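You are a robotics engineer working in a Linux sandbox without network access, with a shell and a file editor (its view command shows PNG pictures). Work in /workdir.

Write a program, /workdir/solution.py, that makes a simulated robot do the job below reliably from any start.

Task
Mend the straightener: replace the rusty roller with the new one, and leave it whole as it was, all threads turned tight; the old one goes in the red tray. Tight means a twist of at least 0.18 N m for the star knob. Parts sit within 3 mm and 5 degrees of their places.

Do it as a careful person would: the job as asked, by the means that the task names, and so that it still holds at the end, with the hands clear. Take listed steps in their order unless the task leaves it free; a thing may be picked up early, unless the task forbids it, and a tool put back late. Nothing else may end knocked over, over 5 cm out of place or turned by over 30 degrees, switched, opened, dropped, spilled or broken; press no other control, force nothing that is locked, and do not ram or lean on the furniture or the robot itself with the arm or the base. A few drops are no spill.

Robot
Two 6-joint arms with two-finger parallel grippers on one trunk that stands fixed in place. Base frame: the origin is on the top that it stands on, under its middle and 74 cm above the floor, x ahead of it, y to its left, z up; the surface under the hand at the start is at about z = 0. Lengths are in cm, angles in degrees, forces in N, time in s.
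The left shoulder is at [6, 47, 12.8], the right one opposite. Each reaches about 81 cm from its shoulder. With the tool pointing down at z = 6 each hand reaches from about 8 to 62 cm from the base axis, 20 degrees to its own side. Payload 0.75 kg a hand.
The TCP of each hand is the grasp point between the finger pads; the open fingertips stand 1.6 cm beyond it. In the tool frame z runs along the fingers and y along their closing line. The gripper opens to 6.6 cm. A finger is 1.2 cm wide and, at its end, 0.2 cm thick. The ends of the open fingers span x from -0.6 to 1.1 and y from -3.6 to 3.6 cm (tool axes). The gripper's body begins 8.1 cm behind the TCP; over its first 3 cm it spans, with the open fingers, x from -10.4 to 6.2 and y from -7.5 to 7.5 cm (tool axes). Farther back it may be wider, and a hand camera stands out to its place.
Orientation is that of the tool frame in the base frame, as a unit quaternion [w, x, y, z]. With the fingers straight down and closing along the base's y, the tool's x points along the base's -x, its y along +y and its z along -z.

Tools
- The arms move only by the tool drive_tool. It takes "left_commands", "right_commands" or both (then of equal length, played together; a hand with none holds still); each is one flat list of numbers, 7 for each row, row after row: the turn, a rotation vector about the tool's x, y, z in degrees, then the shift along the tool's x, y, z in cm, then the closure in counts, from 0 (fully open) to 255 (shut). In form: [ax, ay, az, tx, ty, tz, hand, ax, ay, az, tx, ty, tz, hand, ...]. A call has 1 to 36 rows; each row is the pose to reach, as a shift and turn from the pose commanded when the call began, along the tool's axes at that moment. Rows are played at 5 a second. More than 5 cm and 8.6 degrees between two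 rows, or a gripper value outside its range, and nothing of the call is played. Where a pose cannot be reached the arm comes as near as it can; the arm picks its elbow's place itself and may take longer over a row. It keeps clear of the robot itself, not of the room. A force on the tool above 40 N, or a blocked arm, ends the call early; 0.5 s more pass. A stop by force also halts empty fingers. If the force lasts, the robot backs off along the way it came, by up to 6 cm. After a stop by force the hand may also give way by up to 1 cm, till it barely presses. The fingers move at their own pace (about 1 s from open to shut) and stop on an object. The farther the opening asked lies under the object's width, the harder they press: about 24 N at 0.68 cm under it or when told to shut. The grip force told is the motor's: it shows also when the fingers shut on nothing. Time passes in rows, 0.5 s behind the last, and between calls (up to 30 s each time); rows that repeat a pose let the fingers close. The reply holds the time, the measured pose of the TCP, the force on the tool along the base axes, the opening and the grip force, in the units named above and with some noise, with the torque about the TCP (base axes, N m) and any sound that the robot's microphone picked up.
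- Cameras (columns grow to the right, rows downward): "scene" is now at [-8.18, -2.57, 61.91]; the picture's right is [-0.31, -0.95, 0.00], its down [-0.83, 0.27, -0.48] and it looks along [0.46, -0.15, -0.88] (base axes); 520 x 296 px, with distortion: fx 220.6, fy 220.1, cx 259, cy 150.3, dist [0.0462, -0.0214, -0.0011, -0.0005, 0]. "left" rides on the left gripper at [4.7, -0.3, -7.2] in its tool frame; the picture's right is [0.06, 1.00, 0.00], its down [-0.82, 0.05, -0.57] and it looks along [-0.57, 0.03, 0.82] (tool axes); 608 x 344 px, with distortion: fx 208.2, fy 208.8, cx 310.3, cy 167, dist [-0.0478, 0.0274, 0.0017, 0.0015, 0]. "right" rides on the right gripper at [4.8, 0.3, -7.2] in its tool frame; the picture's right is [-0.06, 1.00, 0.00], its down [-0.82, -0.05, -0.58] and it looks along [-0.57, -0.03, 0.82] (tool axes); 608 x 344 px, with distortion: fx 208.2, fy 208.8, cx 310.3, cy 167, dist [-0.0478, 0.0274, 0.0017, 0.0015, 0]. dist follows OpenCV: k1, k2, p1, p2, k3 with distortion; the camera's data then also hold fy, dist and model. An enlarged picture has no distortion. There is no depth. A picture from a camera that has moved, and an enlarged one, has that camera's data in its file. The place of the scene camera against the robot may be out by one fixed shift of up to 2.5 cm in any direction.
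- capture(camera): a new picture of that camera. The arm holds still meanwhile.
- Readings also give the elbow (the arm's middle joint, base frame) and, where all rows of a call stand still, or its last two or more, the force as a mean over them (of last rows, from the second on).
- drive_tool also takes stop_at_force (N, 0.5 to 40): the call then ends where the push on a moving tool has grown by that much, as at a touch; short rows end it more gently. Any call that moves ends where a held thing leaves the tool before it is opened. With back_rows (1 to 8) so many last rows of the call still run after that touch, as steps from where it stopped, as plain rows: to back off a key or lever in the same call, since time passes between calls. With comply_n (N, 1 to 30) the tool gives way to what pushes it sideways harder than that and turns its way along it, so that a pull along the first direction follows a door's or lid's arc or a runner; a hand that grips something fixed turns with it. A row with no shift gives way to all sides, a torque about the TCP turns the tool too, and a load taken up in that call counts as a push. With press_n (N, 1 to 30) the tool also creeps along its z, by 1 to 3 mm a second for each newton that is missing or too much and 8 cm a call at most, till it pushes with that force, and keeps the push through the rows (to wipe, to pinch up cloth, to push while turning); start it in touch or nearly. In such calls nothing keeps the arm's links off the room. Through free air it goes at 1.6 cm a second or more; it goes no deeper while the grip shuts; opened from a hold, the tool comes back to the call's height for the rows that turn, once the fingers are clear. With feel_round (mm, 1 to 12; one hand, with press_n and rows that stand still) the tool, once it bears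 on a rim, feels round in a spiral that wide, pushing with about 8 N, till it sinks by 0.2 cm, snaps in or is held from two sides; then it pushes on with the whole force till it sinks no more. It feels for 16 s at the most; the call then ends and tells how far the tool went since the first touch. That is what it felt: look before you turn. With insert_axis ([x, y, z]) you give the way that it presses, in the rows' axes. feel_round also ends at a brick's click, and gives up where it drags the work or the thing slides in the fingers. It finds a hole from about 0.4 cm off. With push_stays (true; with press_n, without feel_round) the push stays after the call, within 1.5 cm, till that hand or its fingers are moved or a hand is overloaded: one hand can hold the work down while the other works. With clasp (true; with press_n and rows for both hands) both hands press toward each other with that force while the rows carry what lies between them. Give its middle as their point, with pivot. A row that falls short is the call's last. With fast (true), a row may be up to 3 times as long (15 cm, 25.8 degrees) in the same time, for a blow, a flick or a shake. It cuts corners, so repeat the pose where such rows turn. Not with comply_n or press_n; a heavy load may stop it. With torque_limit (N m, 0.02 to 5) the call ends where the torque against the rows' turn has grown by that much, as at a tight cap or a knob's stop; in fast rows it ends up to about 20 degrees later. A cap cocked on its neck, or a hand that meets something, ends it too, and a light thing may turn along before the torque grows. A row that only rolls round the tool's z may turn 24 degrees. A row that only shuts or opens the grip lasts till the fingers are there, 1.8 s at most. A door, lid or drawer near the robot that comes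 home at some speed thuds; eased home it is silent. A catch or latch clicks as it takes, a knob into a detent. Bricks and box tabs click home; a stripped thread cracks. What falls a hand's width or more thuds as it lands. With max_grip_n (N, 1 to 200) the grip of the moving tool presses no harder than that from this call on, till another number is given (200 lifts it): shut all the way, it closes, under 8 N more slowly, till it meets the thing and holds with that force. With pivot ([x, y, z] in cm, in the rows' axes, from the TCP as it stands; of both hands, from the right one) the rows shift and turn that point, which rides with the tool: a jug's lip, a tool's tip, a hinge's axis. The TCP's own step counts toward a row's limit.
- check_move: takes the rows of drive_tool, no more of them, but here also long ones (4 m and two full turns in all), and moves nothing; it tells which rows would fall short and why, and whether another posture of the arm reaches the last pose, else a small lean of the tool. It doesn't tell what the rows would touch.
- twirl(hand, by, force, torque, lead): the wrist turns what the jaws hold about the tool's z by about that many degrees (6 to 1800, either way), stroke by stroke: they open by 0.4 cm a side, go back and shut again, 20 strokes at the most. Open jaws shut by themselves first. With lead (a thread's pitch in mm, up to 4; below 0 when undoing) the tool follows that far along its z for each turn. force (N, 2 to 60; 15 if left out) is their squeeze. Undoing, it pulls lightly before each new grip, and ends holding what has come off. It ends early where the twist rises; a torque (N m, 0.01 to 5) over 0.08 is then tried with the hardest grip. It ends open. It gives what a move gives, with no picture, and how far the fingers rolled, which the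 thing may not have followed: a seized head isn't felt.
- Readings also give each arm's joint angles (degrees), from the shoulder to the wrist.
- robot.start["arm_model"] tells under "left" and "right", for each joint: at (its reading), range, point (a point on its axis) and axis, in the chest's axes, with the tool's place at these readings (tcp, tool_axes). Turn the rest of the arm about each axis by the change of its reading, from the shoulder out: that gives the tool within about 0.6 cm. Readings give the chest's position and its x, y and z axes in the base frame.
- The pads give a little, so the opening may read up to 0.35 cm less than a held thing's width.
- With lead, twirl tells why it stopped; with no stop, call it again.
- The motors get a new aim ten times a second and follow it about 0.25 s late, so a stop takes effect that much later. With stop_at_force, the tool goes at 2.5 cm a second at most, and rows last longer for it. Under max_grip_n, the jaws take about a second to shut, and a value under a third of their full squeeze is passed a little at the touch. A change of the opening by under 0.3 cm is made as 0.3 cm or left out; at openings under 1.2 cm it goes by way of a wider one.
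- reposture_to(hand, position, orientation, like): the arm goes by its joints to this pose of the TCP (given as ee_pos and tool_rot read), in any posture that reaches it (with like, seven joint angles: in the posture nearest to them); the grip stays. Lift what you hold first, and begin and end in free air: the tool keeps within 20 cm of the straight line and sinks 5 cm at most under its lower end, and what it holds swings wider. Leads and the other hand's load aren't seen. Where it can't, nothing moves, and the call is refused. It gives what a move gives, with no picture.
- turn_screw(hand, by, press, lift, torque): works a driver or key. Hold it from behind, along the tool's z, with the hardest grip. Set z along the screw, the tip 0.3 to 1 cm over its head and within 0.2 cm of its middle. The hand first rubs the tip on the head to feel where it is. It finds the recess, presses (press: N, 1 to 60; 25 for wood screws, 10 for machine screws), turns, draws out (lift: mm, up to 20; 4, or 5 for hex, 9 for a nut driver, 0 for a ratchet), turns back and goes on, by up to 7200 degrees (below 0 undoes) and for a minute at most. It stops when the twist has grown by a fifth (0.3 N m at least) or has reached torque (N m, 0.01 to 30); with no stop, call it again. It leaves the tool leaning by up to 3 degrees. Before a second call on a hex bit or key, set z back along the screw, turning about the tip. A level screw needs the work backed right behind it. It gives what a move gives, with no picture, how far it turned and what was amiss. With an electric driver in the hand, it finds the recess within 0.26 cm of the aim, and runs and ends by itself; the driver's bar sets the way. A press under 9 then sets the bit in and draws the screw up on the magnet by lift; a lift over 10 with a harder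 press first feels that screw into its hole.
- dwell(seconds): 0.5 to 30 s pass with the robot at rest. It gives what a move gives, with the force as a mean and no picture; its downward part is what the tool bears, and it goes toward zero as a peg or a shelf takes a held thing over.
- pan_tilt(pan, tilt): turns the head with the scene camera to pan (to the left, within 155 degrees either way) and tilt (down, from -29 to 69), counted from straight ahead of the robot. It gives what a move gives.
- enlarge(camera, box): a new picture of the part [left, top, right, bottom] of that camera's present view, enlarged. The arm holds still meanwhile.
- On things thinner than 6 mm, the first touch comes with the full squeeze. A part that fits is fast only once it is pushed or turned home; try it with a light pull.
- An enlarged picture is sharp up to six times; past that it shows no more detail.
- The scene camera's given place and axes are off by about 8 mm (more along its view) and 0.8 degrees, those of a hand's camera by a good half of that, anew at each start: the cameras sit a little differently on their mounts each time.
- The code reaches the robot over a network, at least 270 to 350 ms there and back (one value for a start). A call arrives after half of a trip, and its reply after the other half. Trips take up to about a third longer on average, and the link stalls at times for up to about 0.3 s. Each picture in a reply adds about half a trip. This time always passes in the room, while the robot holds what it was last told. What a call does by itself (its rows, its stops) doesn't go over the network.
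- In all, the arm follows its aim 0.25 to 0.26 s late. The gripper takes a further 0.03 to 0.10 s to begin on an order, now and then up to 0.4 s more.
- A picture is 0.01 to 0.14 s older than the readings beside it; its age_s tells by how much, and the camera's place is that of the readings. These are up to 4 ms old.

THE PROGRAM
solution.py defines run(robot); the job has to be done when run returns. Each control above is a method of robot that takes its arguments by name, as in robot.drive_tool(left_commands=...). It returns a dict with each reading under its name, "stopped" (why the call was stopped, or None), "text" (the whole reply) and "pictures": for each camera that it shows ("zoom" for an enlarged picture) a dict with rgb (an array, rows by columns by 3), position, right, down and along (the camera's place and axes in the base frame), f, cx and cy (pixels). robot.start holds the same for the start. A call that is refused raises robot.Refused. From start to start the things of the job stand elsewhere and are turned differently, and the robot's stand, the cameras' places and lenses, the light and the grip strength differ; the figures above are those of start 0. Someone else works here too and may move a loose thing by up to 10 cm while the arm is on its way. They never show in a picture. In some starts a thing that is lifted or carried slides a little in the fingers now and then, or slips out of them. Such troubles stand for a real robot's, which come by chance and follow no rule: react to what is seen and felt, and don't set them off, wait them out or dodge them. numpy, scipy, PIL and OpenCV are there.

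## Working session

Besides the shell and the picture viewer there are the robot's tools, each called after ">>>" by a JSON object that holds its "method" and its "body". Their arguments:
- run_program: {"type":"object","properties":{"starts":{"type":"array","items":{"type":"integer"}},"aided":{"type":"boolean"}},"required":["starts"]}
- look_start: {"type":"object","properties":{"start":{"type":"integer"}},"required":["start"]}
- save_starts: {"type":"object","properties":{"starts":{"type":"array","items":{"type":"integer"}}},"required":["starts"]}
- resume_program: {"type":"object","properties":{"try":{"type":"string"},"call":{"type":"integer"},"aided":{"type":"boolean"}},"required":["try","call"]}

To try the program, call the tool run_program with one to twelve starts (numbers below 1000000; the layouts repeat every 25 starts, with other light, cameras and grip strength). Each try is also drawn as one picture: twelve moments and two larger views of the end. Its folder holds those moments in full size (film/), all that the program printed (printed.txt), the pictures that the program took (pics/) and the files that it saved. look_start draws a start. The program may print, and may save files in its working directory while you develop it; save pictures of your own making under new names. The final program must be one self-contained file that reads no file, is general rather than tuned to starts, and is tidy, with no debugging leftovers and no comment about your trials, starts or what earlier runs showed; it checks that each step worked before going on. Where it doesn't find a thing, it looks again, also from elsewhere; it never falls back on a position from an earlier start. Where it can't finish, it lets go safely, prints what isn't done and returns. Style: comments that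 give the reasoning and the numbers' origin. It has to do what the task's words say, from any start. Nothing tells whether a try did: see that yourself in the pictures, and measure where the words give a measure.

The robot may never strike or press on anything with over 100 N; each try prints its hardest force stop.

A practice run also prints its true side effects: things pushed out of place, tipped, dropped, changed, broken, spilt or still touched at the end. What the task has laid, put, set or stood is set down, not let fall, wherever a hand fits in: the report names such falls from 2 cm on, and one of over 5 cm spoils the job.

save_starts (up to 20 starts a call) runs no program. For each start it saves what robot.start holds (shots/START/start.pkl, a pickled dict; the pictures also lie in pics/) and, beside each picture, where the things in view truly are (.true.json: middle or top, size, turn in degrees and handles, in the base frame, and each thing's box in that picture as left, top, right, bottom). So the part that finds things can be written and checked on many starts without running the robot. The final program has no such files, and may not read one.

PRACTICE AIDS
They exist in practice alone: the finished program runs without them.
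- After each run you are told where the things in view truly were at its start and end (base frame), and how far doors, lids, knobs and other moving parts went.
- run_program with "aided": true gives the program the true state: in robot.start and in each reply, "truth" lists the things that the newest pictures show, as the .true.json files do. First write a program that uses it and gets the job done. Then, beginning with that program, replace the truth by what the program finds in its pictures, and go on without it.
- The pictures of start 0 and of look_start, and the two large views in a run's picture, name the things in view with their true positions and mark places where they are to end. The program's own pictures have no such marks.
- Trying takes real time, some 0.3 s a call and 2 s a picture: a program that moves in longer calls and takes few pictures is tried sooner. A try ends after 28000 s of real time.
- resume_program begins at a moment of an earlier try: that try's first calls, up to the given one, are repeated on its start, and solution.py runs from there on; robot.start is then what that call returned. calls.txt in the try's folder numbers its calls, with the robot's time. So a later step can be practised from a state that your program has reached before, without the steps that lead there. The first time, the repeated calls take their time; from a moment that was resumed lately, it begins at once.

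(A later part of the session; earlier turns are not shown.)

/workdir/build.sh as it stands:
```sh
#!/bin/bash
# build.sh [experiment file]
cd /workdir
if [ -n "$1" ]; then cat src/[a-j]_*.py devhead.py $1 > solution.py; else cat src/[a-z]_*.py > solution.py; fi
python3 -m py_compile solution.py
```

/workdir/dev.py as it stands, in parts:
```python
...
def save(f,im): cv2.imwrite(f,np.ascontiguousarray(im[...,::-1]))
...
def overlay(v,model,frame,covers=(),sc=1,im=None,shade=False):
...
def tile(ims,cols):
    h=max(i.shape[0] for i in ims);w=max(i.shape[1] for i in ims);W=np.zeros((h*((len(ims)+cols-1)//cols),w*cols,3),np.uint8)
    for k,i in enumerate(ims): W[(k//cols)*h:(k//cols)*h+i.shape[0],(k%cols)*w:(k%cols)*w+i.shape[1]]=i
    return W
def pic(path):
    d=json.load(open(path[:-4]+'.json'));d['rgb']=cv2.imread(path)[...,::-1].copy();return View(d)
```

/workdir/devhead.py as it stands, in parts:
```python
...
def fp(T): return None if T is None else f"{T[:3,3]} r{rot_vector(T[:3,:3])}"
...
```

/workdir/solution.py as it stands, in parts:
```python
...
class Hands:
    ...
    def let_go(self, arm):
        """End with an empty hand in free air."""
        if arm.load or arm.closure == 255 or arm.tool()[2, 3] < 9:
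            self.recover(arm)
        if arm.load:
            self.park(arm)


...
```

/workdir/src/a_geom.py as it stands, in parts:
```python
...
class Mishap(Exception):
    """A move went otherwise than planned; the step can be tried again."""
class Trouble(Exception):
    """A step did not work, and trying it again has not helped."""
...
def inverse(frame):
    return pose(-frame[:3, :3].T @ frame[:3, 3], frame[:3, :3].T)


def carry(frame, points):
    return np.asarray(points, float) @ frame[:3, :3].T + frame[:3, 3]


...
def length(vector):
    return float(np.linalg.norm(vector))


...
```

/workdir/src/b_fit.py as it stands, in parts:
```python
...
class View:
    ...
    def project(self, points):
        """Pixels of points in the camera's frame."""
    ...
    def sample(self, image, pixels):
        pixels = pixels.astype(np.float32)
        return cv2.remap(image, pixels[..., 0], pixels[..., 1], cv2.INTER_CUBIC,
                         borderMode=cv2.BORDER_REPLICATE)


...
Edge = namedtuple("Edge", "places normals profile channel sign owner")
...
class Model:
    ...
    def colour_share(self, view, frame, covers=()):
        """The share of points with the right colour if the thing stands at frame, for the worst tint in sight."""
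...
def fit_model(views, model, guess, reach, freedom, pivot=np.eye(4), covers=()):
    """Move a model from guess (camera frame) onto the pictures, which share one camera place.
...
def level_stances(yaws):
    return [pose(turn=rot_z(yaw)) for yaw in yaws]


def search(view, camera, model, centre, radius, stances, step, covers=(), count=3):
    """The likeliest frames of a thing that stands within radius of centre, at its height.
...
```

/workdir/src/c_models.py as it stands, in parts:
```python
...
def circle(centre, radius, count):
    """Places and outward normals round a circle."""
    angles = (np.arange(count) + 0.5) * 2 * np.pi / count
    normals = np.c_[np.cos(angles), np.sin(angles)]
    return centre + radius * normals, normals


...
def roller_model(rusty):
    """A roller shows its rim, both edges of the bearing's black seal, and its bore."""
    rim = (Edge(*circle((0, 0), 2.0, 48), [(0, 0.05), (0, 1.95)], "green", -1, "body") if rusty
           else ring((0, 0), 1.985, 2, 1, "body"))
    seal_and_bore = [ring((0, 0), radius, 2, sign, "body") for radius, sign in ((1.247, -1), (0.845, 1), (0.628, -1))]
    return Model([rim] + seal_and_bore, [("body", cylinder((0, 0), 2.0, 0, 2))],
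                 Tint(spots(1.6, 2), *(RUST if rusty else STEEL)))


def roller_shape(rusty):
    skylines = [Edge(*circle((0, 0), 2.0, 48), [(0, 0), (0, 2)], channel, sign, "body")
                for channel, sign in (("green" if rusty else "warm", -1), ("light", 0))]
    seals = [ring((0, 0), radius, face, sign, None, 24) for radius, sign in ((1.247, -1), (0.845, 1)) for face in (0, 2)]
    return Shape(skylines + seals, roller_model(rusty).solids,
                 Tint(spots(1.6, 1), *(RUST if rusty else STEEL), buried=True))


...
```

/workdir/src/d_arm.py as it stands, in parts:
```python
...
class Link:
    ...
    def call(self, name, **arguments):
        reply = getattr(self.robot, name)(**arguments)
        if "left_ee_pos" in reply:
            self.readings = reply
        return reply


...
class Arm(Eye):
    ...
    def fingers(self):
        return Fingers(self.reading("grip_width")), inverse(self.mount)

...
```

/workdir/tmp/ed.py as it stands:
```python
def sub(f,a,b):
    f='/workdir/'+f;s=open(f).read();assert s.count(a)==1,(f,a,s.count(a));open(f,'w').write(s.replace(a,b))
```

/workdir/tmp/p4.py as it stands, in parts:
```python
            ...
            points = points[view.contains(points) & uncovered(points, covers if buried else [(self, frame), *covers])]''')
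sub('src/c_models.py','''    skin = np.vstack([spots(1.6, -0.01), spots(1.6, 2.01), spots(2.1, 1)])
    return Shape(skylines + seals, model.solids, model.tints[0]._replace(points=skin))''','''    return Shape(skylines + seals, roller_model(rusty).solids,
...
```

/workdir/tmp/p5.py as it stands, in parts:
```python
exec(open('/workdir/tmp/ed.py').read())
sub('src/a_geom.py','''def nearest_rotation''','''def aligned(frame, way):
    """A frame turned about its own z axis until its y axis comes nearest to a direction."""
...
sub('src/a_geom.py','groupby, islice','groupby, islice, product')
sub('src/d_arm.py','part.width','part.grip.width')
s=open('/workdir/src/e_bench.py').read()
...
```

```bash
cd /workdir; cat src/h_job.py src/z_run.py; cat devhead.py
```

```text
# ---------------------------------------------------------------- the knobs' threads

class Threads:
    """Turns the knobs in strokes of the wrist, letting go to turn back."""

    PITCH = 0.125  # an M8 thread
    FULL_TURN = 2016  # degrees, for the 0.7 cm by which a stud reaches into its knob
    CLEAR = 4.5  # an opening that clears the lobes
    TWIST = 0.28  # N m: the task's 0.18, and 0.1 for the noise of the reading

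    def __init__(self, bench, sight, hands):
        self.bench, self.sight, self.hands = bench, sight, hands
        self.tight = set()

    def sweep(self, arm, knob):
        """The longest range of headings through which the hand can turn over the knob."""
        seat = pose(self.bench.seat(knob)[:3, 3])
        headings = arm.outward(seat) + np.arange(-150, 151, 15)  # the wrist rolls 175 degrees either way
        clear = [self.bench.room(knob.grip.grasp(seat, heading), knob.grip.opening, None, knob) > 1 for heading in headings]
        run = max((list(group) for free, group in groupby(zip(clear, headings), key=lambda pair: pair[0]) if free),
                  key=len, default=[])
        if len(run) < 5:
            raise Trouble(f"there is no room to turn the {knob.name}")
        return run[0][1], run[-1][1]

    def swing(self, arm, heading):
        outward = arm.outward(arm.tool())
        arm.roll(heading - outward - wrap(heading_of(arm.tool()) - outward))

    def regrip(self, arm, knob, heading, undone):
        """Take the knob anew at a heading, when it has been undone by so many degrees."""
        arm.grip(self.CLEAR)
        self.swing(arm, heading)
        knob.place = raised(self.bench.seat(knob), self.PITCH * np.clip(undone, 0, self.FULL_TURN) / 360)
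        arm.settle(knob.grip.grasp(pose(knob.place[:3, 3]), heading), knob.grip.pinch, across=0.1, height=0.2, tilt=1, yaw=6)
        self.hands.clasp(arm, knob)

    def comes_off(self, arm):
        """Pull lightly. A free knob comes along for the 6 N or less of the arm's own friction;
        on its thread it holds against 15 to 30 N, and the hand gives 0.3 cm at the most."""
        start = arm.tool()
        for height in (0.75, 1.1, 1.4):
            arm.move(raised(start, height), touching=True)
            if arm.reading("contact_force")[2] < -11:
                break
            if arm.tool()[2, 3] - start[2, 3] > 0.5:
                return True
        arm.ease()
        return False

    def unscrew(self, arm, knob):
        """With the fingers around the knob, turn it until it is free in them."""
        self.tight.discard(knob)
        low, high = self.sweep(arm, knob)
        undone = (knob.place[2, 3] - self.bench.seat(knob)[2, 3]) / self.PITCH * 360
        undone = undone if undone > 700 else 0
        while undone < 2 * self.FULL_TURN:
            self.regrip(arm, knob, low, undone)
            arm.roll(high - low, self.PITCH * (high - low) / 360)
            undone += high - low
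            if undone > self.FULL_TURN - 360 and self.comes_off(arm):
                knob.place = pose(carry(arm.tool(), knob.grip.pinch) - knob.grip.frame[:3, 3])
                return
        raise Trouble(f"the {knob.name} does not come off")

    def screw_on(self, arm):
        knob = arm.load
        low, high = self.sweep(arm, knob)
        seat = self.bench.seat(knob)
        goal = self.hands.placing(arm, seat, self.hands.HOVER)
        for _ in range(5):
            self.hands.line_up(arm, goal)
            self.swing(arm, high)
            start = pose(seat[:3, 3], levelled(arm.tool() @ knob.held)[:3, :3]) @ inverse(knob.held)
            above = raised(start, knob.travel + 0.3)
            arm.move(above, stride=0.8)
            arm.settle(above, knob.held[:3, 3])
            self.hands.lower(arm, raised(start, knob.travel - 0.1), 0.6)
            arm.roll(low - high, -0.1, pace=15, torque_limit=0.15)
            if not self.comes_off(arm):
                return self.run_down(arm, knob, low, high)
        raise Trouble(f"the {knob.name} does not take the thread")

    def run_down(self, arm, knob, low, high):
        """Turn the knob, which has been on its thread for a stroke at most, until it is tight."""
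        frictions = []
        for undone in np.arange(self.FULL_TURN - (high - low), -self.FULL_TURN, low - high):
            self.regrip(arm, knob, high, undone)
            if not arm.roll(low - high, -self.PITCH * (high - low) / 360, pace=15, torque_limit=0.1):
                frictions.append(arm.twist())
            elif self.tighten(arm, knob, high, undone, np.median(frictions or 0.15)):
                return
        raise Trouble(f"the {knob.name} does not get tight")

    def tighten(self, arm, knob, heading, undone, friction):
        """Turn on in steps of 3 degrees, about 0.07 N m each, until the wrist gives enough twist
        beyond its own friction. The pads hold best at some point within a lobe's 60 degrees."""
        self.regrip(arm, knob, heading, undone)
        for _ in range(25):
            arm.roll(-3)
            if arm.twist() - friction > self.TWIST:
                self.tight.add(knob)
                arm.grip(self.CLEAR)
                arm.move(raised(arm.tool(), self.hands.HOVER), stride=1.5)
                return True
        return False

    def fastened(self, knob):
        return knob in self.tight and self.bench.seated(knob)


# ---------------------------------------------------------------- the job

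class Job:
    def __init__(self, robot):
        link = Link(robot)
        self.arms = [Arm(link, side) for side in ("right", "left")]
        self.bench = Bench(self.arms)
        self.sight = Sight(self.bench, Head(link))
        self.hands = Hands(self.bench, self.sight, self.arms)
        self.threads = Threads(self.bench, self.sight, self.hands)

    def look_around(self):
        bench, sight = self.bench, self.sight
        view = sight.find_straightener()
        for part in (bench.plate, *bench.knobs):
            part.place = bench.seat(part)
        for thing in (bench.leaflet, bench.tray, bench.spare):
            if not sight.spot(sight.head, thing, view):
                self.hands.survey(thing)
        for arm in self.arms:  # a hand may begin 1 cm from the leaflet, which leans away from it
            if bench.room(arm.tool(), arm.FULL_OPENING) < 6:
                arm.move(raised(arm.tool(), 8))

    def bring(self, arm, part, put, arrived):
        """Take a part, put it somewhere and look whether it has arrived; after a mishap, again.
        A part that the arm cannot take from above is first stood on a free spot."""
        hands, taker = self.hands, arm
        for _ in range(10):
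            try:
                if not taker.load:
                    taker, choose = hands.taker(arm, part)
                    hands.acquaint(taker)
                    hands.surround(taker, part, choose)
                    if part in self.bench.knobs and self.bench.seated(part, 0.9):
                        self.threads.unscrew(taker, part)
                    else:
                        hands.clasp(taker, part)
                    hands.lift(taker, part)
                (put if choose == hands.direct_grasp else hands.park)(taker)
            except Mishap as mishap:
                print(f"Trying again: {mishap}.")
                hands.recover(taker)
            if not taker.load:
                hands.locate(taker, part)
                if arrived(part):
                    return
        raise Trouble(f"the {part.name} did not get to its place")

    def take_off(self, part):
        self.bring(self.hands.nearest(part.place), part, self.hands.park,
                   lambda part: part.upright() and part.place[2, 3] < 1)

    def put_back(self, part):
        self.bring(self.hands.nearest(part.place, self.bench.seat(part)), part, self.hands.put_on, self.bench.seated)

    def fasten(self, knob):
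        self.bring(self.hands.nearest(self.bench.seat(knob)), knob, self.threads.screw_on, self.threads.fastened)

    def find_rusty(self):
        bench = self.bench
        arm = self.hands.nearest(bench.straightener)
        for height in (15, 20, 12):
            self.hands.travel(arm, self.hands.viewpoint(arm, bench.straightener, height), arm.FULL_OPENING)
            view = arm.look()
            if self.sight.orient(arm, view) and self.sight.find_rusty(arm, view):
                return
        raise Trouble("no roller looks rusty")

    def discard_rusty(self):
        bench = self.bench
        self.bring(self.hands.nearest(bench.rusty.place, bench.tray.place), bench.rusty, self.hands.put_in_tray, bench.in_tray)

    def check_tray(self):
        bench = self.bench
        self.hands.withdraw()
        self.hands.survey(bench.tray)
        self.hands.survey(bench.rusty, (TRAY_FLOOR, 0))
        if not bench.in_tray(bench.rusty):
            self.discard_rusty()

    def steps(self):
        bench = self.bench
        first, second = bench.knobs
        return [("find the things", self.look_around),
                ("take off the second knob", lambda: self.take_off(second)),
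                ("take off the first knob", lambda: self.take_off(first)),
                ("take off the bridge plate", lambda: self.take_off(bench.plate)),
                ("find the rusty roller", self.find_rusty),
                ("take off its collar", lambda: self.take_off(bench.collar)),
                ("put the rusty roller in the red tray", self.discard_rusty),
                ("put on the new roller", lambda: self.put_back(bench.spare)),
                ("put back the collar", lambda: self.put_back(bench.collar)),
                ("put back the bridge plate", lambda: self.put_back(bench.plate)),
                ("screw on the first knob", lambda: self.fasten(first)),
                ("screw on the second knob", lambda: self.fasten(second)),
                ("see that the rusty roller is still in the tray", self.check_tray)]


def run(robot):
    job = Job(robot)
    steps = job.steps()
    for done, (_, step) in enumerate(steps):
        try:
            step()
        except (Trouble, Mishap, robot.Refused) as reason:
            print(f"Stopped: {reason}. Not done: {'; '.join(name for name, _ in steps[done:])}.")
            break
    else:
        print("The straightener is mended, and the rusty roller lies in the red tray.")
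    for arm in job.arms:
        try:
            job.hands.let_go(arm)
            job.hands.follow(arm, arm.rest)
        except (Trouble, Mishap, robot.Refused) as reason:
            print(f"The {arm.name} hand is not back at rest: {reason}.")


import pickle as _pk, traceback as _tb
np.set_printoptions(precision=2,suppress=True,linewidth=200)
_LOG=[];_S={'t':0,'truth':[],'depth':0}
_call=Link.call
def extra(o): return [l for l in o['text'].split('\n') if not l.startswith(('left','right','chest','head','time'))]
def _logged(self,name,**k):
    o=_call(self,name,**k);_LOG.append((name,k,o))
    if 'time' in o: _S['t']=o['time']
    if o.get('truth'): _S['truth']=o['truth']
    if name not in('capture','enlarge'):
        e=[l for l in extra(o) if l.strip()]
        if o.get('stopped') or any('sound' in l.lower() or 'heard' in l.lower() or 'short' in l.lower() for l in e): P('!!',o.get('stopped'),e)
    return o
Link.call=_logged
_TF=open('trace.txt','w')
def P(*a): print(f"[{len(_LOG)} {_S['t']:.0f}s]"+' '*_S['depth'],*a,flush=True,file=_TF)
def _dump(robot): _pk.dump((robot.start,_LOG),open('log.pkl','wb'))
def tru(name,near=None):
    name='star knob' if 'knob' in name else name
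    c=[t for t in _S['truth'] if t['name']==name]
    if near is not None and len(c)>1: c=[min(c,key=lambda t:length(np.array(t.get('centre',t.get('top')))[:2]-near[:2]))]
    return [(t.get('centre',t.get('top')),t['yaw'],t.get('tilt')) for t in c]
def fp(T): return None if T is None else f"{T[:3,3]} r{rot_vector(T[:3,:3])}"
def ft(a): T=a.tool();return f"{T[:3,3]} h{heading_of(T):.1f} lean{np.degrees(T[:2,2])} F{np.array(a.reading('contact_force'))} M{np.array(a.reading('wrist_torque'))} w{a.reading('grip_width')}"
def fh(p): return f"{p.held[:3,3]} axis{np.degrees(p.held[:2,2])} yaw{bearing(p.held[:3,0]):.1f}"
def trace(cls,name,after):
    f=getattr(cls,name)
    def g(self,*a,**k):
        _S['depth']+=1
        try: r=f(self,*a,**k)
        finally: _S['depth']-=1
        P(name,after(self,r,*a,**k));return r
    setattr(cls,name,g)
def _rel(s,p): return None if p.place is None else (inverse(s.bench.straightener)@p.place)
trace(Sight,'orient',lambda s,r,arm,*a,**k:f"{arm.name} {r} turn{arm.error_turn} shift{arm.error_shift}")
trace(Sight,'spot',lambda s,r,eye,th,*a,**k:f"{eye.name} {th.name} {r} {fp(th.place)} rel {fp(_rel(s,th))} true {tru(th.name,None if th.place is None else th.place[:3,3])}")
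trace(Sight,'inspect',lambda s,r,arm,*a,**k:f"{arm.load.name} {r} held {fh(arm.load)} rel {fp(inverse(s.bench.straightener)@arm.tool()@arm.load.held)} true {tru(arm.load.name,arm.tool()[:3,3])}")
trace(Arm,'settle',lambda s,r,goal,point=(0,0,0),**k:f"miss{s.miss(goal,point)} {ft(s)}")
trace(Arm,'calibrate',lambda s,r:f"{s.name} {r}")
trace(Hands,'follow',lambda s,r,arm,goal,*a:f"{arm.name} miss{arm.miss(goal)} {ft(arm)}")
trace(Hands,'clasp',lambda s,r,arm,p:f"{p.name} {ft(arm)}")
trace(Hands,'lower',lambda s,r,arm,goal,b:f"miss{arm.miss(goal)} {ft(arm)}")
trace(Hands,'release',lambda s,r,arm,p:f"{p.name} at {fp(p.place)}")
trace(Threads,'comes_off',lambda s,r,arm:f"{r} {ft(arm)}")
trace(Arm,'roll',lambda s,r,angle,*a,**k:f"{angle:.0f} {r} {ft(s)}")
_mv=Arm.move
def _move(self,*g,**k):
    r=_mv(self,*g,**k)
    if k.get('touching'): P('  touch',r,f"miss{self.miss(g[-1])} {ft(self)}")
    return r
Arm.move=_move
_ST=[]
def _snap(cls,name):
    f=getattr(cls,name)
    def g(self,eye,*a,**k):
        b=self.bench;ref=lambda x: ('thing',x.name) if isinstance(x,Thing) else ('view',[i for i,(n,kw,o) in enumerate(_LOG) if any(p['rgb'] is x.rgb for p in o.get('pictures',{}).values())][-1]) if isinstance(x,View) else x
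        st=dict(f=name,k=len(_LOG),eye=eye.name,a=[ref(x) for x in a],kw=k,M=b.straightener,open=b.open_axle,things={t.name:{q:v for q,v in t.__dict__.items() if q in('place','seat','travel','held')} for t in b.things},
                e={q:v for q,v in eye.__dict__.items() if q in('mount','error_turn','error_shift','given','correction','lessons')},load=getattr(eye,'load',None) and eye.load.name)
        _ST.append(st);st['r']=f(self,eye,*a,**k);return st['r']
    setattr(cls,name,g)
for _n in('orient','spot','inspect','find_rusty'): _snap(Sight,_n)
def _dump(robot):
    _pk.dump((robot.start,_LOG),open('log.pkl','wb'));_pk.dump(_ST,open('states.pkl','wb'))
trace(Threads,'tighten',lambda s,r,arm,k,h,u,f:f"{r} undone {u} friction {f:.2f}")
```

```bash
cd /workdir; cat tmp/ed.py; cp -r src old/v16; cat > tmp/p1.py <<'EOF'
exec(open('tmp/ed.py').read())
s=open('src/a_geom.py').read()
doc='''"""Mend the wire straightener: replace its rusty roller with the new one.

Two star knobs hold a bridge plate down on five rollers, each with a collar on top. The knobs, the
plate and the rusty roller's collar are taken off and stood on the bench; the rusty roller goes
into the red tray and the new one onto its axle; then all is put back and the knobs are tightened.

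The arms' readings are up to 1 cm and 6 degrees out, while a hole takes its pin from 0.2 cm off.
So the straightener serves as the yardstick: each picture from a hand's camera is matched with a
model of it, which tells where the hand truly is, and the parts are measured in the same way, on
the bench and in the fingers. Every part is looked at after it has been put somewhere, and one
that has been moved or has slipped out is sought and taken up again.
"""

'''
open('src/a_geom.py','w').write(doc+s)
sub('src/d_arm.py','''        reply = getattr(self.robot, name)(**arguments)
''','''        try:
            reply = getattr(self.robot, name)(**arguments)
        except self.robot.Refused as refusal:
            raise Mishap(f"the robot refused a call ({refusal})") from refusal
''')
sub('src/h_job.py','''    def steps(self):
''','''    def attempt(self, step):
        """Do a step; if it is broken off, free the hands and begin it again."""
        for _ in range(3):
            try:
                return step()
            except Mishap as mishap:
                print(f"Beginning the step again: {mishap}.")
                for arm in self.arms:
                    self.hands.let_go(arm)
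        raise Trouble("the step was broken off three times")

    def steps(self):
''')
sub('src/z_run.py','''            step()
        except (Trouble, Mishap, robot.Refused) as reason:''','''            job.attempt(step)
        except (Trouble, Mishap) as reason:''')
sub('src/z_run.py','''        except (Trouble, Mishap, robot.Refused) as reason:
            print(f"The {arm''','''        except (Trouble, Mishap) as reason:
            print(f"The {arm''')
EOF
python3 tmp/p1.py; ./build.sh; wc solution.py; tail -22 solution.py
```

```text
def sub(f,a,b):
    f='/workdir/'+f;s=open(f).read();assert s.count(a)==1,(f,a,s.count(a));open(f,'w').write(s.replace(a,b))
 1887 11262 93529 solution.py
                ("screw on the first knob", lambda: self.fasten(first)),
                ("screw on the second knob", lambda: self.fasten(second)),
                ("see that the rusty roller is still in the tray", self.check_tray)]


def run(robot):
    job = Job(robot)
    steps = job.steps()
    for done, (_, step) in enumerate(steps):
        try:
            job.attempt(step)
        except (Trouble, Mishap) as reason:
            print(f"Stopped: {reason}. Not done: {'; '.join(name for name, _ in steps[done:])}.")
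            break
    else:
        print("The straightener is mended, and the rusty roller lies in the red tray.")
    for arm in job.arms:
        try:
            job.hands.let_go(arm)
            job.hands.follow(arm, arm.rest)
        except (Trouble, Mishap) as reason:
            print(f"The {arm.name} hand is not back at rest: {reason}.")
```

>>> {"method": "run_program", "body": {"starts": [102,103]}}

```text
start 102: the program ran to its end; ended at 889 s after 455 calls; force stops 0; side effects: none; picture: runs/017_start102/film.png
truly, at the start (base frame, cm): roller middle [12.1, -2.8, 3.4], turned -90.0 degrees; new roller middle [-2.6, -31.9, 1.0], turned -35.0 degrees; roller middle [12.1, -17.2, 3.4], turned -90.0 degrees; bridge plate middle [14.1, -10.0, 6.8], turned -90.0 degrees; star knob middle [15.9, 2.5, 7.1], turned -90.0 degrees; star knob middle [15.9, -22.5, 7.1], turned -90.0 degrees; rusty roller middle [12.1, -10.0, 3.4], turned -90.0 degrees; red tray top [15.0, 21.0, 0.4], turned -90.0 degrees; leaflet middle [38.8, -9.7, 13.3], turned -79.0 degrees; red tray middle [15.0, 21.0, 1.8], turned -90.0 degrees
truly, at the end (base frame, cm): roller middle [12.1, -2.8, 3.4], turned -90.0 degrees; roller middle [15.9, -6.4, 3.4], turned -90.0 degrees; new roller middle [12.1, -10.0, 3.4], turned -68.0 degrees; roller middle [12.1, -17.2, 3.4], turned -90.0 degrees; bridge plate middle [14.1, -10.1, 6.8], turned -90.0 degrees; star knob middle [15.9, 2.5, 7.1], turned -19.0 degrees; star knob middle [15.9, -22.5, 7.1], turned 56.0 degrees; rusty roller middle [15.2, 21.5, 1.4], turned -1.0 degrees; red tray top [15.0, 21.0, 0.4], turned -90.0 degrees; red tray middle [15.0, 21.0, 1.8], turned -90.0 degrees; leaflet middle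 [38.8, -9.7, 13.3], turned -79.0 degrees
The straightener is mended, and the rusty roller lies in the red tray.

start 103: the program ran to its end; ended at 932 s after 471 calls; force stops 0; side effects: none; picture: runs/017_start103/film.png
truly, at the start (base frame, cm): roller middle [12.1, -2.8, 3.4], turned -90.0 degrees; new roller middle [5.7, -31.6, 1.0], turned -127.0 degrees; roller middle [12.1, -17.2, 3.4], turned -90.0 degrees; bridge plate middle [14.1, -10.0, 6.8], turned -90.0 degrees; star knob middle [15.9, 2.5, 7.1], turned -90.0 degrees; star knob middle [15.9, -22.5, 7.1], turned -90.0 degrees; rusty roller middle [12.1, -10.0, 3.4], turned -90.0 degrees; red tray top [15.0, 21.0, 0.4], turned -90.0 degrees; red tray middle [15.0, 21.0, 1.8], turned -90.0 degrees
truly, at the end (base frame, cm): roller middle [12.1, -2.8, 3.4], turned -90.0 degrees; brass collar middle [12.1, -2.8, 4.9], turned -90.0 degrees; new roller middle [12.1, -10.0, 3.4], turned -94.0 degrees; roller middle [12.1, -17.2, 3.4], turned -90.0 degrees; bridge plate middle [14.1, -10.0, 6.8], turned -90.0 degrees; star knob middle [15.9, 2.5, 7.1], turned -25.0 degrees; star knob middle [15.9, -22.5, 7.1], turned -33.0 degrees; rusty roller middle [15.5, 21.2, 1.4], turned -3.0 degrees; red tray top [15.0, 21.0, 0.4], turned -90.0 degrees; red tray middle [15.0, 21.0, 1.8], turned -90.0 degrees
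Stopped: no hand gets at the rusty roller. Not done: see that the rusty roller is still in the tray.
```

```bash
cd /workdir; ls runs/017_start103; ls runs/017_start103/pics | tail -30; tail -30 runs/017_start103/calls.txt | cut -c1-150
```

```text
calls.txt
film
film.png
pics
printed.txt
solution.py
509_zoom.json
509_zoom.png
510_zoom.json
510_zoom.png
511_zoom.json
511_zoom.png
512_zoom.json
512_zoom.png
513_zoom.json
513_zoom.png
514_zoom.json
514_zoom.png
515_zoom.json
515_zoom.png
516_zoom.json
516_zoom.png
517_zoom.json
517_zoom.png
518_zoom.json
518_zoom.png
519_zoom.json
519_zoom.png
520_zoom.json
520_zoom.png
521_zoom.json
521_zoom.png
522_zoom.json
522_zoom.png
523_zoom.json
523_zoom.png
442 887.2 s drive_tool
443 889.0 s drive_tool
444 891.0 s drive_tool
445 891.3 s capture
446 892.1 s enlarge
447 897.9 s drive_tool
448 899.3 s pan_tilt
449 899.7 s capture
450 900.3 s enlarge
451 901.8 s pan_tilt
452 902.2 s capture
453 902.8 s enlarge
454 903.4 s enlarge
455 904.8 s enlarge
456 905.9 s enlarge
457 907.1 s enlarge
458 909.0 s enlarge
459 910.2 s enlarge
460 912.0 s enlarge
461 913.2 s enlarge
462 914.7 s enlarge
463 916.9 s enlarge
464 919.2 s enlarge
465 920.3 s enlarge
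466 921.5 s enlarge
467 923.3 s enlarge
468 924.5 s enlarge
469 926.4 s enlarge
470 930.6 s drive_tool
471 932.0 s drive_tool
```

View /workdir/runs/017_start103/film.png

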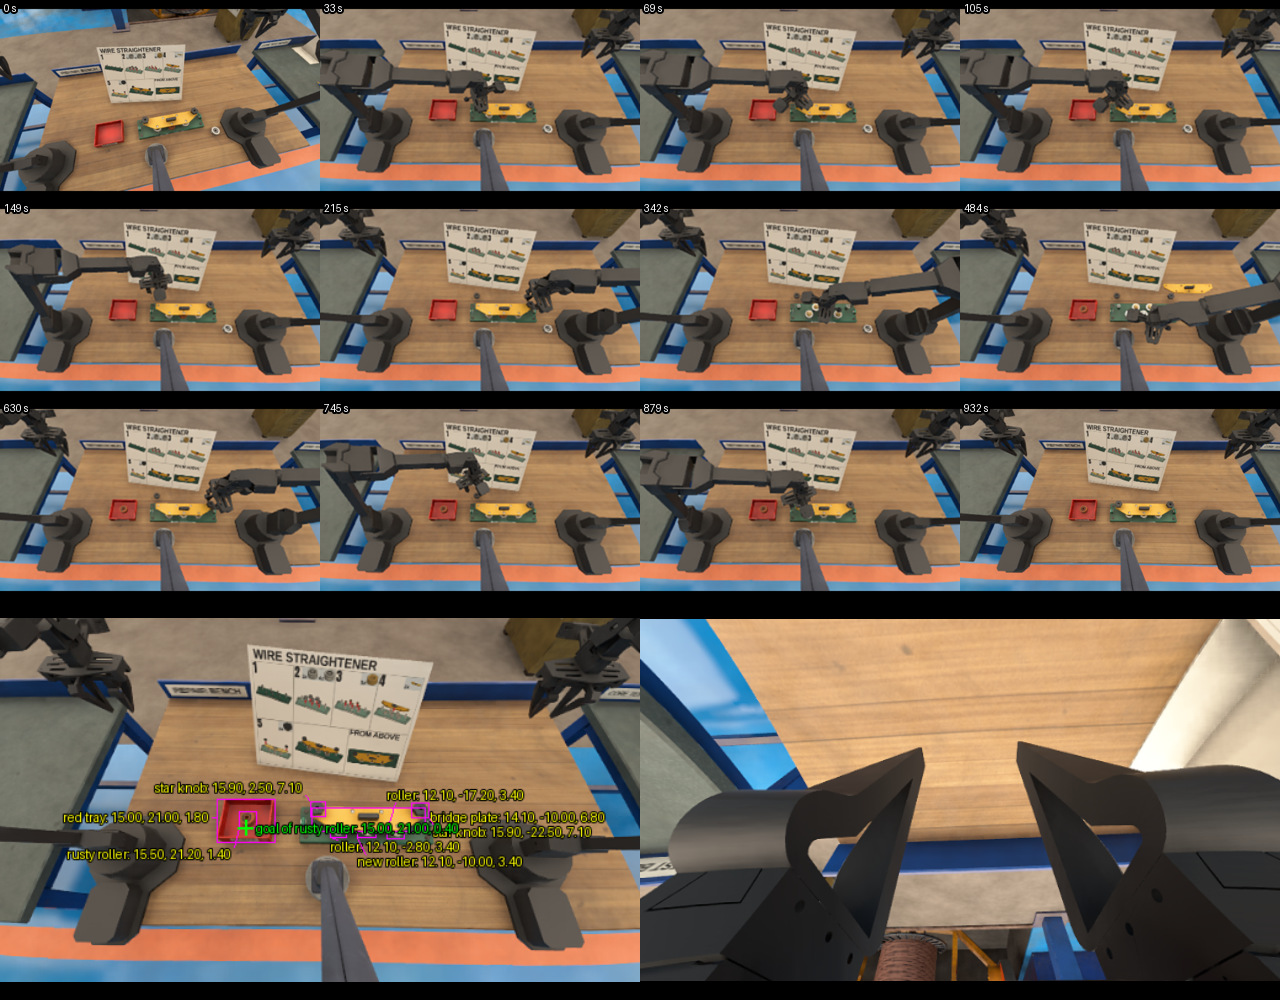

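```bash
cd /workdir; cat dev.py; ls runs/017_start103/pics | grep png | tail -26 | tr '\n' ' '; cat tmp/st.py; cat tmp/v1.py; cat tmp/replay.py
```

```text
import sys,pickle,json,glob,os
sys.path.insert(0,'/workdir')
for _f in sorted(glob.glob('/workdir/src/[a-j]_*.py')): exec(compile(open(_f).read(),_f,'exec'))
np.set_printoptions(precision=2,suppress=True,linewidth=170)
def save(f,im): cv2.imwrite(f,np.ascontiguousarray(im[...,::-1]))
def shot(s): return pickle.load(open(f'/workdir/shots/{s}/start.pkl','rb'))
def truth(s):
    d={}
    for x in json.load(open(f'/workdir/shots/{s}/pics/000_scene.true.json'))['things']: d.setdefault(x['name'],x)
    return d
def rd_tool(o,h):
    q=o[h+'_tool_rot'];return pose(o[h+'_ee_pos'],Rotation.from_quat([*q[1:],q[0]]).as_matrix())
def overlay(v,model,frame,covers=(),sc=1,im=None,shade=False):
    if im is None: im=cv2.resize(v.rgb,None,fx=sc,fy=sc,interpolation=cv2.INTER_CUBIC)
    if shade:
        yy,xx=np.mgrid[0:v.size[1]:6,0:v.size[0]:6];u=np.c_[xx.ravel(),yy.ravel()].astype(float);X=rays(v,u)*30
        for m,f in covers:
            for a in u[m.hides(f,X)]: cv2.circle(im,(int(a[0]*sc),int(a[1]*sc)),0,(0,128,255),-1)
    for view,pts,ac,hits,found,span in match_edges([v],model,frame,.2,covers):
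        u=v.project(carry(frame,pts));e=np.abs(((u-hits)*ac).sum(1))
        for a,o,ee in zip(u,found,e): cv2.circle(im,tuple(np.round((a+.5)*sc-.5).astype(int).tolist()),1 if sc>1 or v.focal[0]>400 else 0,(0,255,0) if o and ee<1 else (255,0,0),-1)
    return im
def rays(v,u):
    K=np.array([[v.focal[0],0,v.centre[0]],[0,v.focal[1],v.centre[1]],[0,0,1]])
    n=cv2.undistortPoints(np.asarray(u,float).reshape(-1,1,2),K,v.dist).reshape(-1,2);return np.c_[n,np.ones(len(n))]
def rect(v,C,z,x0,x1,y0,y1,ppc=50,grid=1):
    ys=y1-np.arange(int(round((y1-y0)*ppc)))/ppc;xs=x1-np.arange(int(round((x1-x0)*ppc)))/ppc
    Y,X=np.meshgrid(ys,xs);im=v.sample(v.rgb,v.project(carry(C,np.stack([X,Y,0*X+z],-1))))
    if grid:
        o=im.copy()
        for x in np.arange(np.ceil(x0),x1,grid): r=int(round((x1-x)*ppc));cv2.line(o,(0,r),(im.shape[1],r),(0,255,255),1);cv2.putText(im,f'{x:g}',(0,r-2),0,.35,(255,0,255))
        for y in np.arange(np.ceil(y0),y1,grid): c=int(round((y1-y)*ppc));cv2.line(o,(c,0),(c,im.shape[0]),(0,255,255),1);cv2.putText(im,f'{y:g}',(c+2,10),0,.35,(255,0,255))
        im=cv2.addWeighted(im,.75,o,.25,0)
    return im
def tile(ims,cols):
    h=max(i.shape[0] for i in ims);w=max(i.shape[1] for i in ims);W=np.zeros((h*((len(ims)+cols-1)//cols),w*cols,3),np.uint8)
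    for k,i in enumerate(ims): W[(k//cols)*h:(k//cols)*h+i.shape[0],(k%cols)*w:(k%cols)*w+i.shape[1]]=i
    return W
def pic(path):
    d=json.load(open(path[:-4]+'.json'));d['rgb']=cv2.imread(path)[...,::-1].copy();return View(d)
432_zoom.png 441_zoom.png 443_left.png 444_zoom.png 499_left.png 500_zoom.png 503_scene.png 504_zoom.png 506_scene.png 507_zoom.png 508_zoom.png 509_zoom.png 510_zoom.png 511_zoom.png 512_zoom.png 513_zoom.png 514_zoom.png 515_zoom.png 516_zoom.png 517_zoom.png 518_zoom.png 519_zoom.png 520_zoom.png 521_zoom.png 522_zoom.png 523_zoom.png exec(open('/workdir/tmp/replay.py').read())
class ReplayRobot:
    def __init__(s,start,log): s.start,s.log,s.k=start,log,0
    def enlarge(s,camera,box):
        n,kw,o=s.log[s.k]
        if n!='enlarge': raise KeyError('no zoom')
        s.k+=1;return o
def restore(run):
    start,log,P=replay(run);S=pickle.load(open(f'/workdir/runs/{run}/states.pkl','rb'))
    rb=ReplayRobot(start,log);job=Job(rb);b=job.bench;T={t.name:t for t in b.things};eyes={e.name:e for e in job.arms+[job.sight.head]}
    def at(st):
        rb.k=st['k'];link=job.arms[0].link
        link.readings=[o for n,kw,o in [(0,0,start)]+log[:st['k']] if 'left_ee_pos' in o][-1]
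        b.straightener,b.open_axle=st['M'],st['open']
        for n,d in st['things'].items(): T[n].__dict__.update(d)
        e=eyes[st['eye']];e.__dict__.update(st['e'])
        if st['eye']!='scene': e.load=T[st['load']] if st['load'] else None
        a=[T[x[1]] if isinstance(x,tuple) and x[0]=='thing' else P[x[1]+1]['view'] if isinstance(x,tuple) and x[0]=='view' else x for x in st['a']]
        return e,a,st['kw']
    return job,S,at,P
exec(open('/workdir/tmp/replay.py').read())
ims=[]
for a in sys.argv[1:]:
    run,ks=a.split(':');start,log,P=replay(run)
    for k in ks.split(','):
        im=cv2.resize(P[int(k)]['view'].rgb,(608,344));cv2.putText(im,f'{run[-2:]} {k}',(5,20),0,.6,(255,0,255),2);ims.append(im)
save('tmp/o.png',tile(ims,3))
# rebuild per-picture state from a log
exec(open('/workdir/dev.py').read())
def replay(run):
    start,log=pickle.load(open(f'/workdir/runs/{run}/log.pkl','rb'))
    out=[];rd=start
    for k,(n,kw,o) in enumerate(log):
        if 'left_ee_pos' in o: rd=o
        if n in('capture','enlarge'):
            h=kw['camera'];p=o['pictures']['zoom' if n=='enlarge' else h]
            out.append(dict(k=k+1,hand=h,view=View(p),rd=rd,truth=o.get('truth'),zoom=n=='enlarge'))
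    return start,log,{d['k']:d for d in out}
class FakeRobot:
    def __init__(s,start): s.start=start
def arms_of(start,P):
    link=Link(FakeRobot(start));arms={}
    for h in('right','left'):
        a=Arm(link,h);vs=[d['view'] for d in P.values() if d['hand']==h][:2]
        if len(vs)==2:
            link.readings=[d for d in P.values() if d['hand']==h][0]['rd']
            m,f=a.fingers();r=fit_model([a.first_view],m,f,9,[.5]*6);fi=fit_model(vs,m,r.frame,1.5,[.5]*6);a.mount=inverse(fi.frame)
        link.readings=start;arms[h]=a
    return link,arms
```

```bash
cd /workdir; export OMP_NUM_THREADS=1 OPENBLAS_NUM_THREADS=1; cat > tmp/q1.py <<'EOF'
exec(open('/workdir/dev.py').read())
ims=[]
for n in ('500_zoom','504_zoom','507_zoom','508_zoom','509_zoom','510_zoom'):
    v=pic(f'runs/017_start103/pics/{n}.png');im=cv2.resize(v.rgb,(608,344));cv2.putText(im,n,(5,20),0,.6,(255,0,255),2);ims.append(im)
save('tmp/o.png',tile(ims,3))
EOF
python3 tmp/q1.py
```

```text
(no output)
```

View /workdir/tmp/o.png

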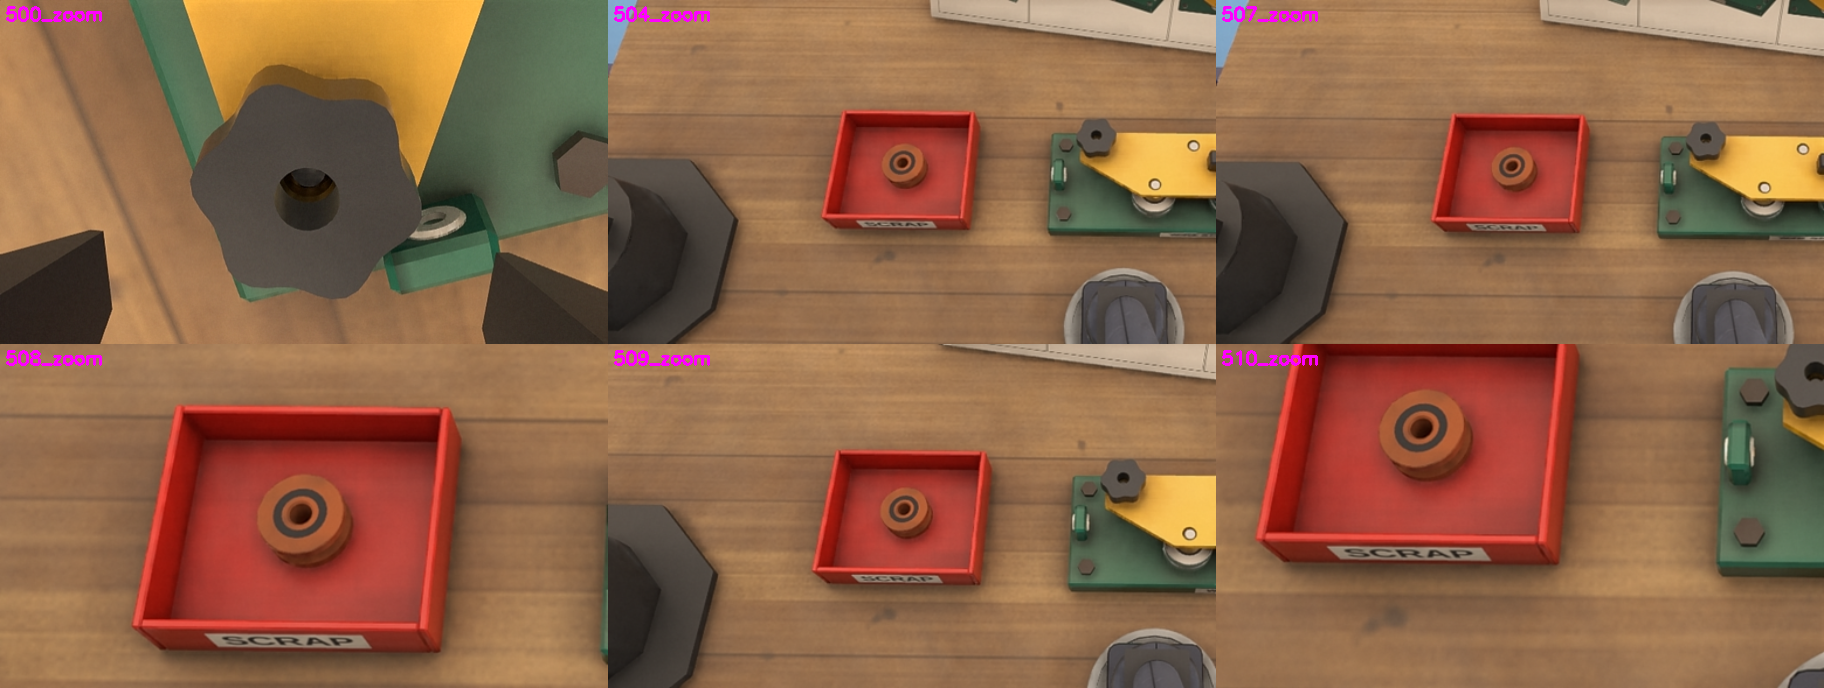

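```bash
cd /workdir; export OMP_NUM_THREADS=1 OPENBLAS_NUM_THREADS=1; cat > tmp/q2.py <<'EOF'
exec(open('/workdir/dev.py').read())
v=pic('runs/017_start103/pics/507_zoom.png');c=pic('runs/017_start103/pics/508_zoom.png')
m=roller_model(True);C=v.given
ims=[]
for g in search(v,C,m,np.array([15.5,21.2,.4]),6,level_stances([0]),0.18):
    g=inverse(C)@g;reach=np.degrees(2.5*.18/length(g[:3,3]))
    f=fit_model([v],m,g,reach,[.3,.3,4,1,1,.2]);print(fp(C@f.frame) if 0 else (C@f.frame)[:3,3],f.share,f.count,m.colour_share(v,f.frame))
    f=fit_model([c],m,f.frame,reach/2,[.3,.3,4,1,1,.2]);print((C@f.frame)[:3,3],f.share,f.count,m.colour_share(v,f.frame),m.colour_share(c,f.frame))
    p=carry(f.frame,m.tints[0].points);print(v.sample(v.channels['green'],v.project(p)[None]))
    ims.append(overlay(c,m,f.frame,sc=2))
save('tmp/o.png',tile(ims,2))
EOF
python3 tmp/q2.py
```

```text
[13.16 19.3   0.4 ] 0.09375 18 1.0
[13.18 19.34  0.4 ] 0.06770833333333333 13 1.0 1.0
[[-0.79 -1.16 -1.35 -1.42 -1.36 -1.31 -1.29 -1.33 -1.28 -1.26 -1.26 -1.38 -1.48 -1.1  -0.88 -0.78]]
[13.05 16.12  0.4 ] 0.0625 12 1.0
[13.09 16.17  0.4 ] 0.026041666666666668 5 1.0 0.9375
[[-1.48 -1.25 -1.33 -1.48 -1.35 -1.25 -1.22 -1.21 -1.2  -1.17 -1.17 -1.2  -1.26 -1.28 -1.35 -1.42]]
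[13.01 21.19  0.4 ] 0.052083333333333336 10 1.0
[13.04 21.18  0.4 ] 0.020833333333333332 4 1.0 1.0
[[-1.44 -1.47 -1.48 -1.49 -1.44 -1.39 -1.34 -1.29 -1.27 -1.27 -1.33 -1.31 -1.34 -1.27 -1.22 -1.35]]
```

```bash
cd /workdir; export OMP_NUM_THREADS=1 OPENBLAS_NUM_THREADS=1; cat > tmp/p2.py <<'EOF'
exec(open('tmp/ed.py').read())
sub('src/c_models.py','''    """A roller shows its rim, both edges of the bearing's black seal, and its bore."""
    rim = (Edge(*circle((0, 0), 2.0, 48), [(0, 0.05), (0, 1.95)], "green", -1, "body") if rusty''','''    """A roller shows its rim, both edges of the bearing's black seal, and its bore.
    Rust is redder than the bench but less so than the tray."""
    rim = (Edge(*circle((0, 0), 2.0, 48), [(0, 0.05), (0, 1.95)], "green", 0, "body") if rusty''')
sub('src/c_models.py','''for channel, sign in (("green" if rusty else "warm", -1), ("light", 0))]''','''for channel, sign in (("green", 0) if rusty else ("warm", -1), ("light", 0))]''')
EOF
python3 tmp/p2.py; python3 tmp/q2.py; tail -42 runs/016_start73/trace.txt | cut -c1-260
```

```text
[16.43 19.1   0.37] 0.7916666666666666 152 1.0
[16.41 19.09  0.33] 0.6770833333333334 130 1.0 1.0
[[-0.82 -0.81 -0.78 -0.81 -0.82 -0.79 -0.78 -0.78 -0.79 -0.81 -0.86 -0.87 -0.86 -0.86 -0.84 -0.79]]
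[15.17 19.    0.4 ] 0.24479166666666666 47 1.0
[15.19 19.04  0.4 ] 0.11979166666666667 23 1.0 0.9375
[[-0.86 -0.55 -0.72 -0.83 -1.17 -1.25 -1.29 -1.32 -1.36 -1.25 -0.99 -1.02 -0.89 -0.83 -0.49 -0.91]]
[18.33 19.84  0.4 ] 0.11458333333333333 22 0.625
[18.27 19.86  0.39] 0.09895833333333333 19 0.625 0.5
[[-1.52 -1.52 -1.51 -1.39 -1.31 -1.27 -0.84 -0.46 -0.81 -0.85 -0.5  -0.83 -1.38 -1.51 -1.54 -1.54]]
  File "solution.py", line 1839, in <lambda>
    ("screw on the first knob", lambda: self.fasten(first)),
                                        ~~~~~~~~~~~^^^^^^^
  File "solution.py", line 1802, in fasten
    self.bring(self.hands.nearest(self.bench.seat(knob)), knob, self.threads.screw_on, self.threads.fastened)
    ~~~~~~~~~~^^^^^^^^^^^^^^^^^^^^^^^^^^^^^^^^^^^^^^^^^^^^^^^^^^^^^^^^^^^^^^^^^^^^^^^^^^^^^^^^^^^^^^^^^^^^^^^
  File "solution.py", line 1784, in bring
    (put if choose == hands.direct_grasp else hands.park)(taker)
    ~~~~~~~~~~~~~~~~~~~~~~~~~~~~~~~~~~~~~~~~~~~~~~~~~~~~~^^^^^^^
  File "solution.py", line 1564, in park
    return self.set_down(arm, goal)
           ~~~~~~~~~~~~~^^^^^^^^^^^
  File "solution.py", line 1875, in g
    try: r=f(self,*a,**k)
           ~^^^^^^^^^^^^^
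  File "solution.py", line 1551, in set_down
    self.release(arm, arm.load)
    ~~~~~~~~~~~~^^^^^^^^^^^^^^^
  File "solution.py", line 1875, in g
    try: r=f(self,*a,**k)
           ~^^^^^^^^^^^^^
  File "solution.py", line 1543, in release
    arm.ease()
    ~~~~~~~~^^
  File "solution.py", line 922, in ease
    self.drive([*rot_vector(row[:3, :3]), *row[:3, 3], self.closure])
    ~~~~~~~~~~^^^^^^^^^^^^^^^^^^^^^^^^^^^^^^^^^^^^^^^^^^^^^^^^^^^^^^^
  File "solution.py", line 1922, in _dropping
    return _drive(self,rows,**k)
  File "solution.py", line 836, in drive
    reply = self.link.call("drive_tool", **{f"{self.name}_commands": [float(v) for v in rows]}, **options)
  File "solution.py", line 1852, in _logged
    o=_call(self,name,**k);_LOG.append((name,k,o))
  File "solution.py", line 643, in call
    reply = getattr(self.robot, name)(**arguments)
    return self._answer()
           ~~~~~~~~~~~~^^
Refused: row 1 steps farther than a row can; nothing moved
```

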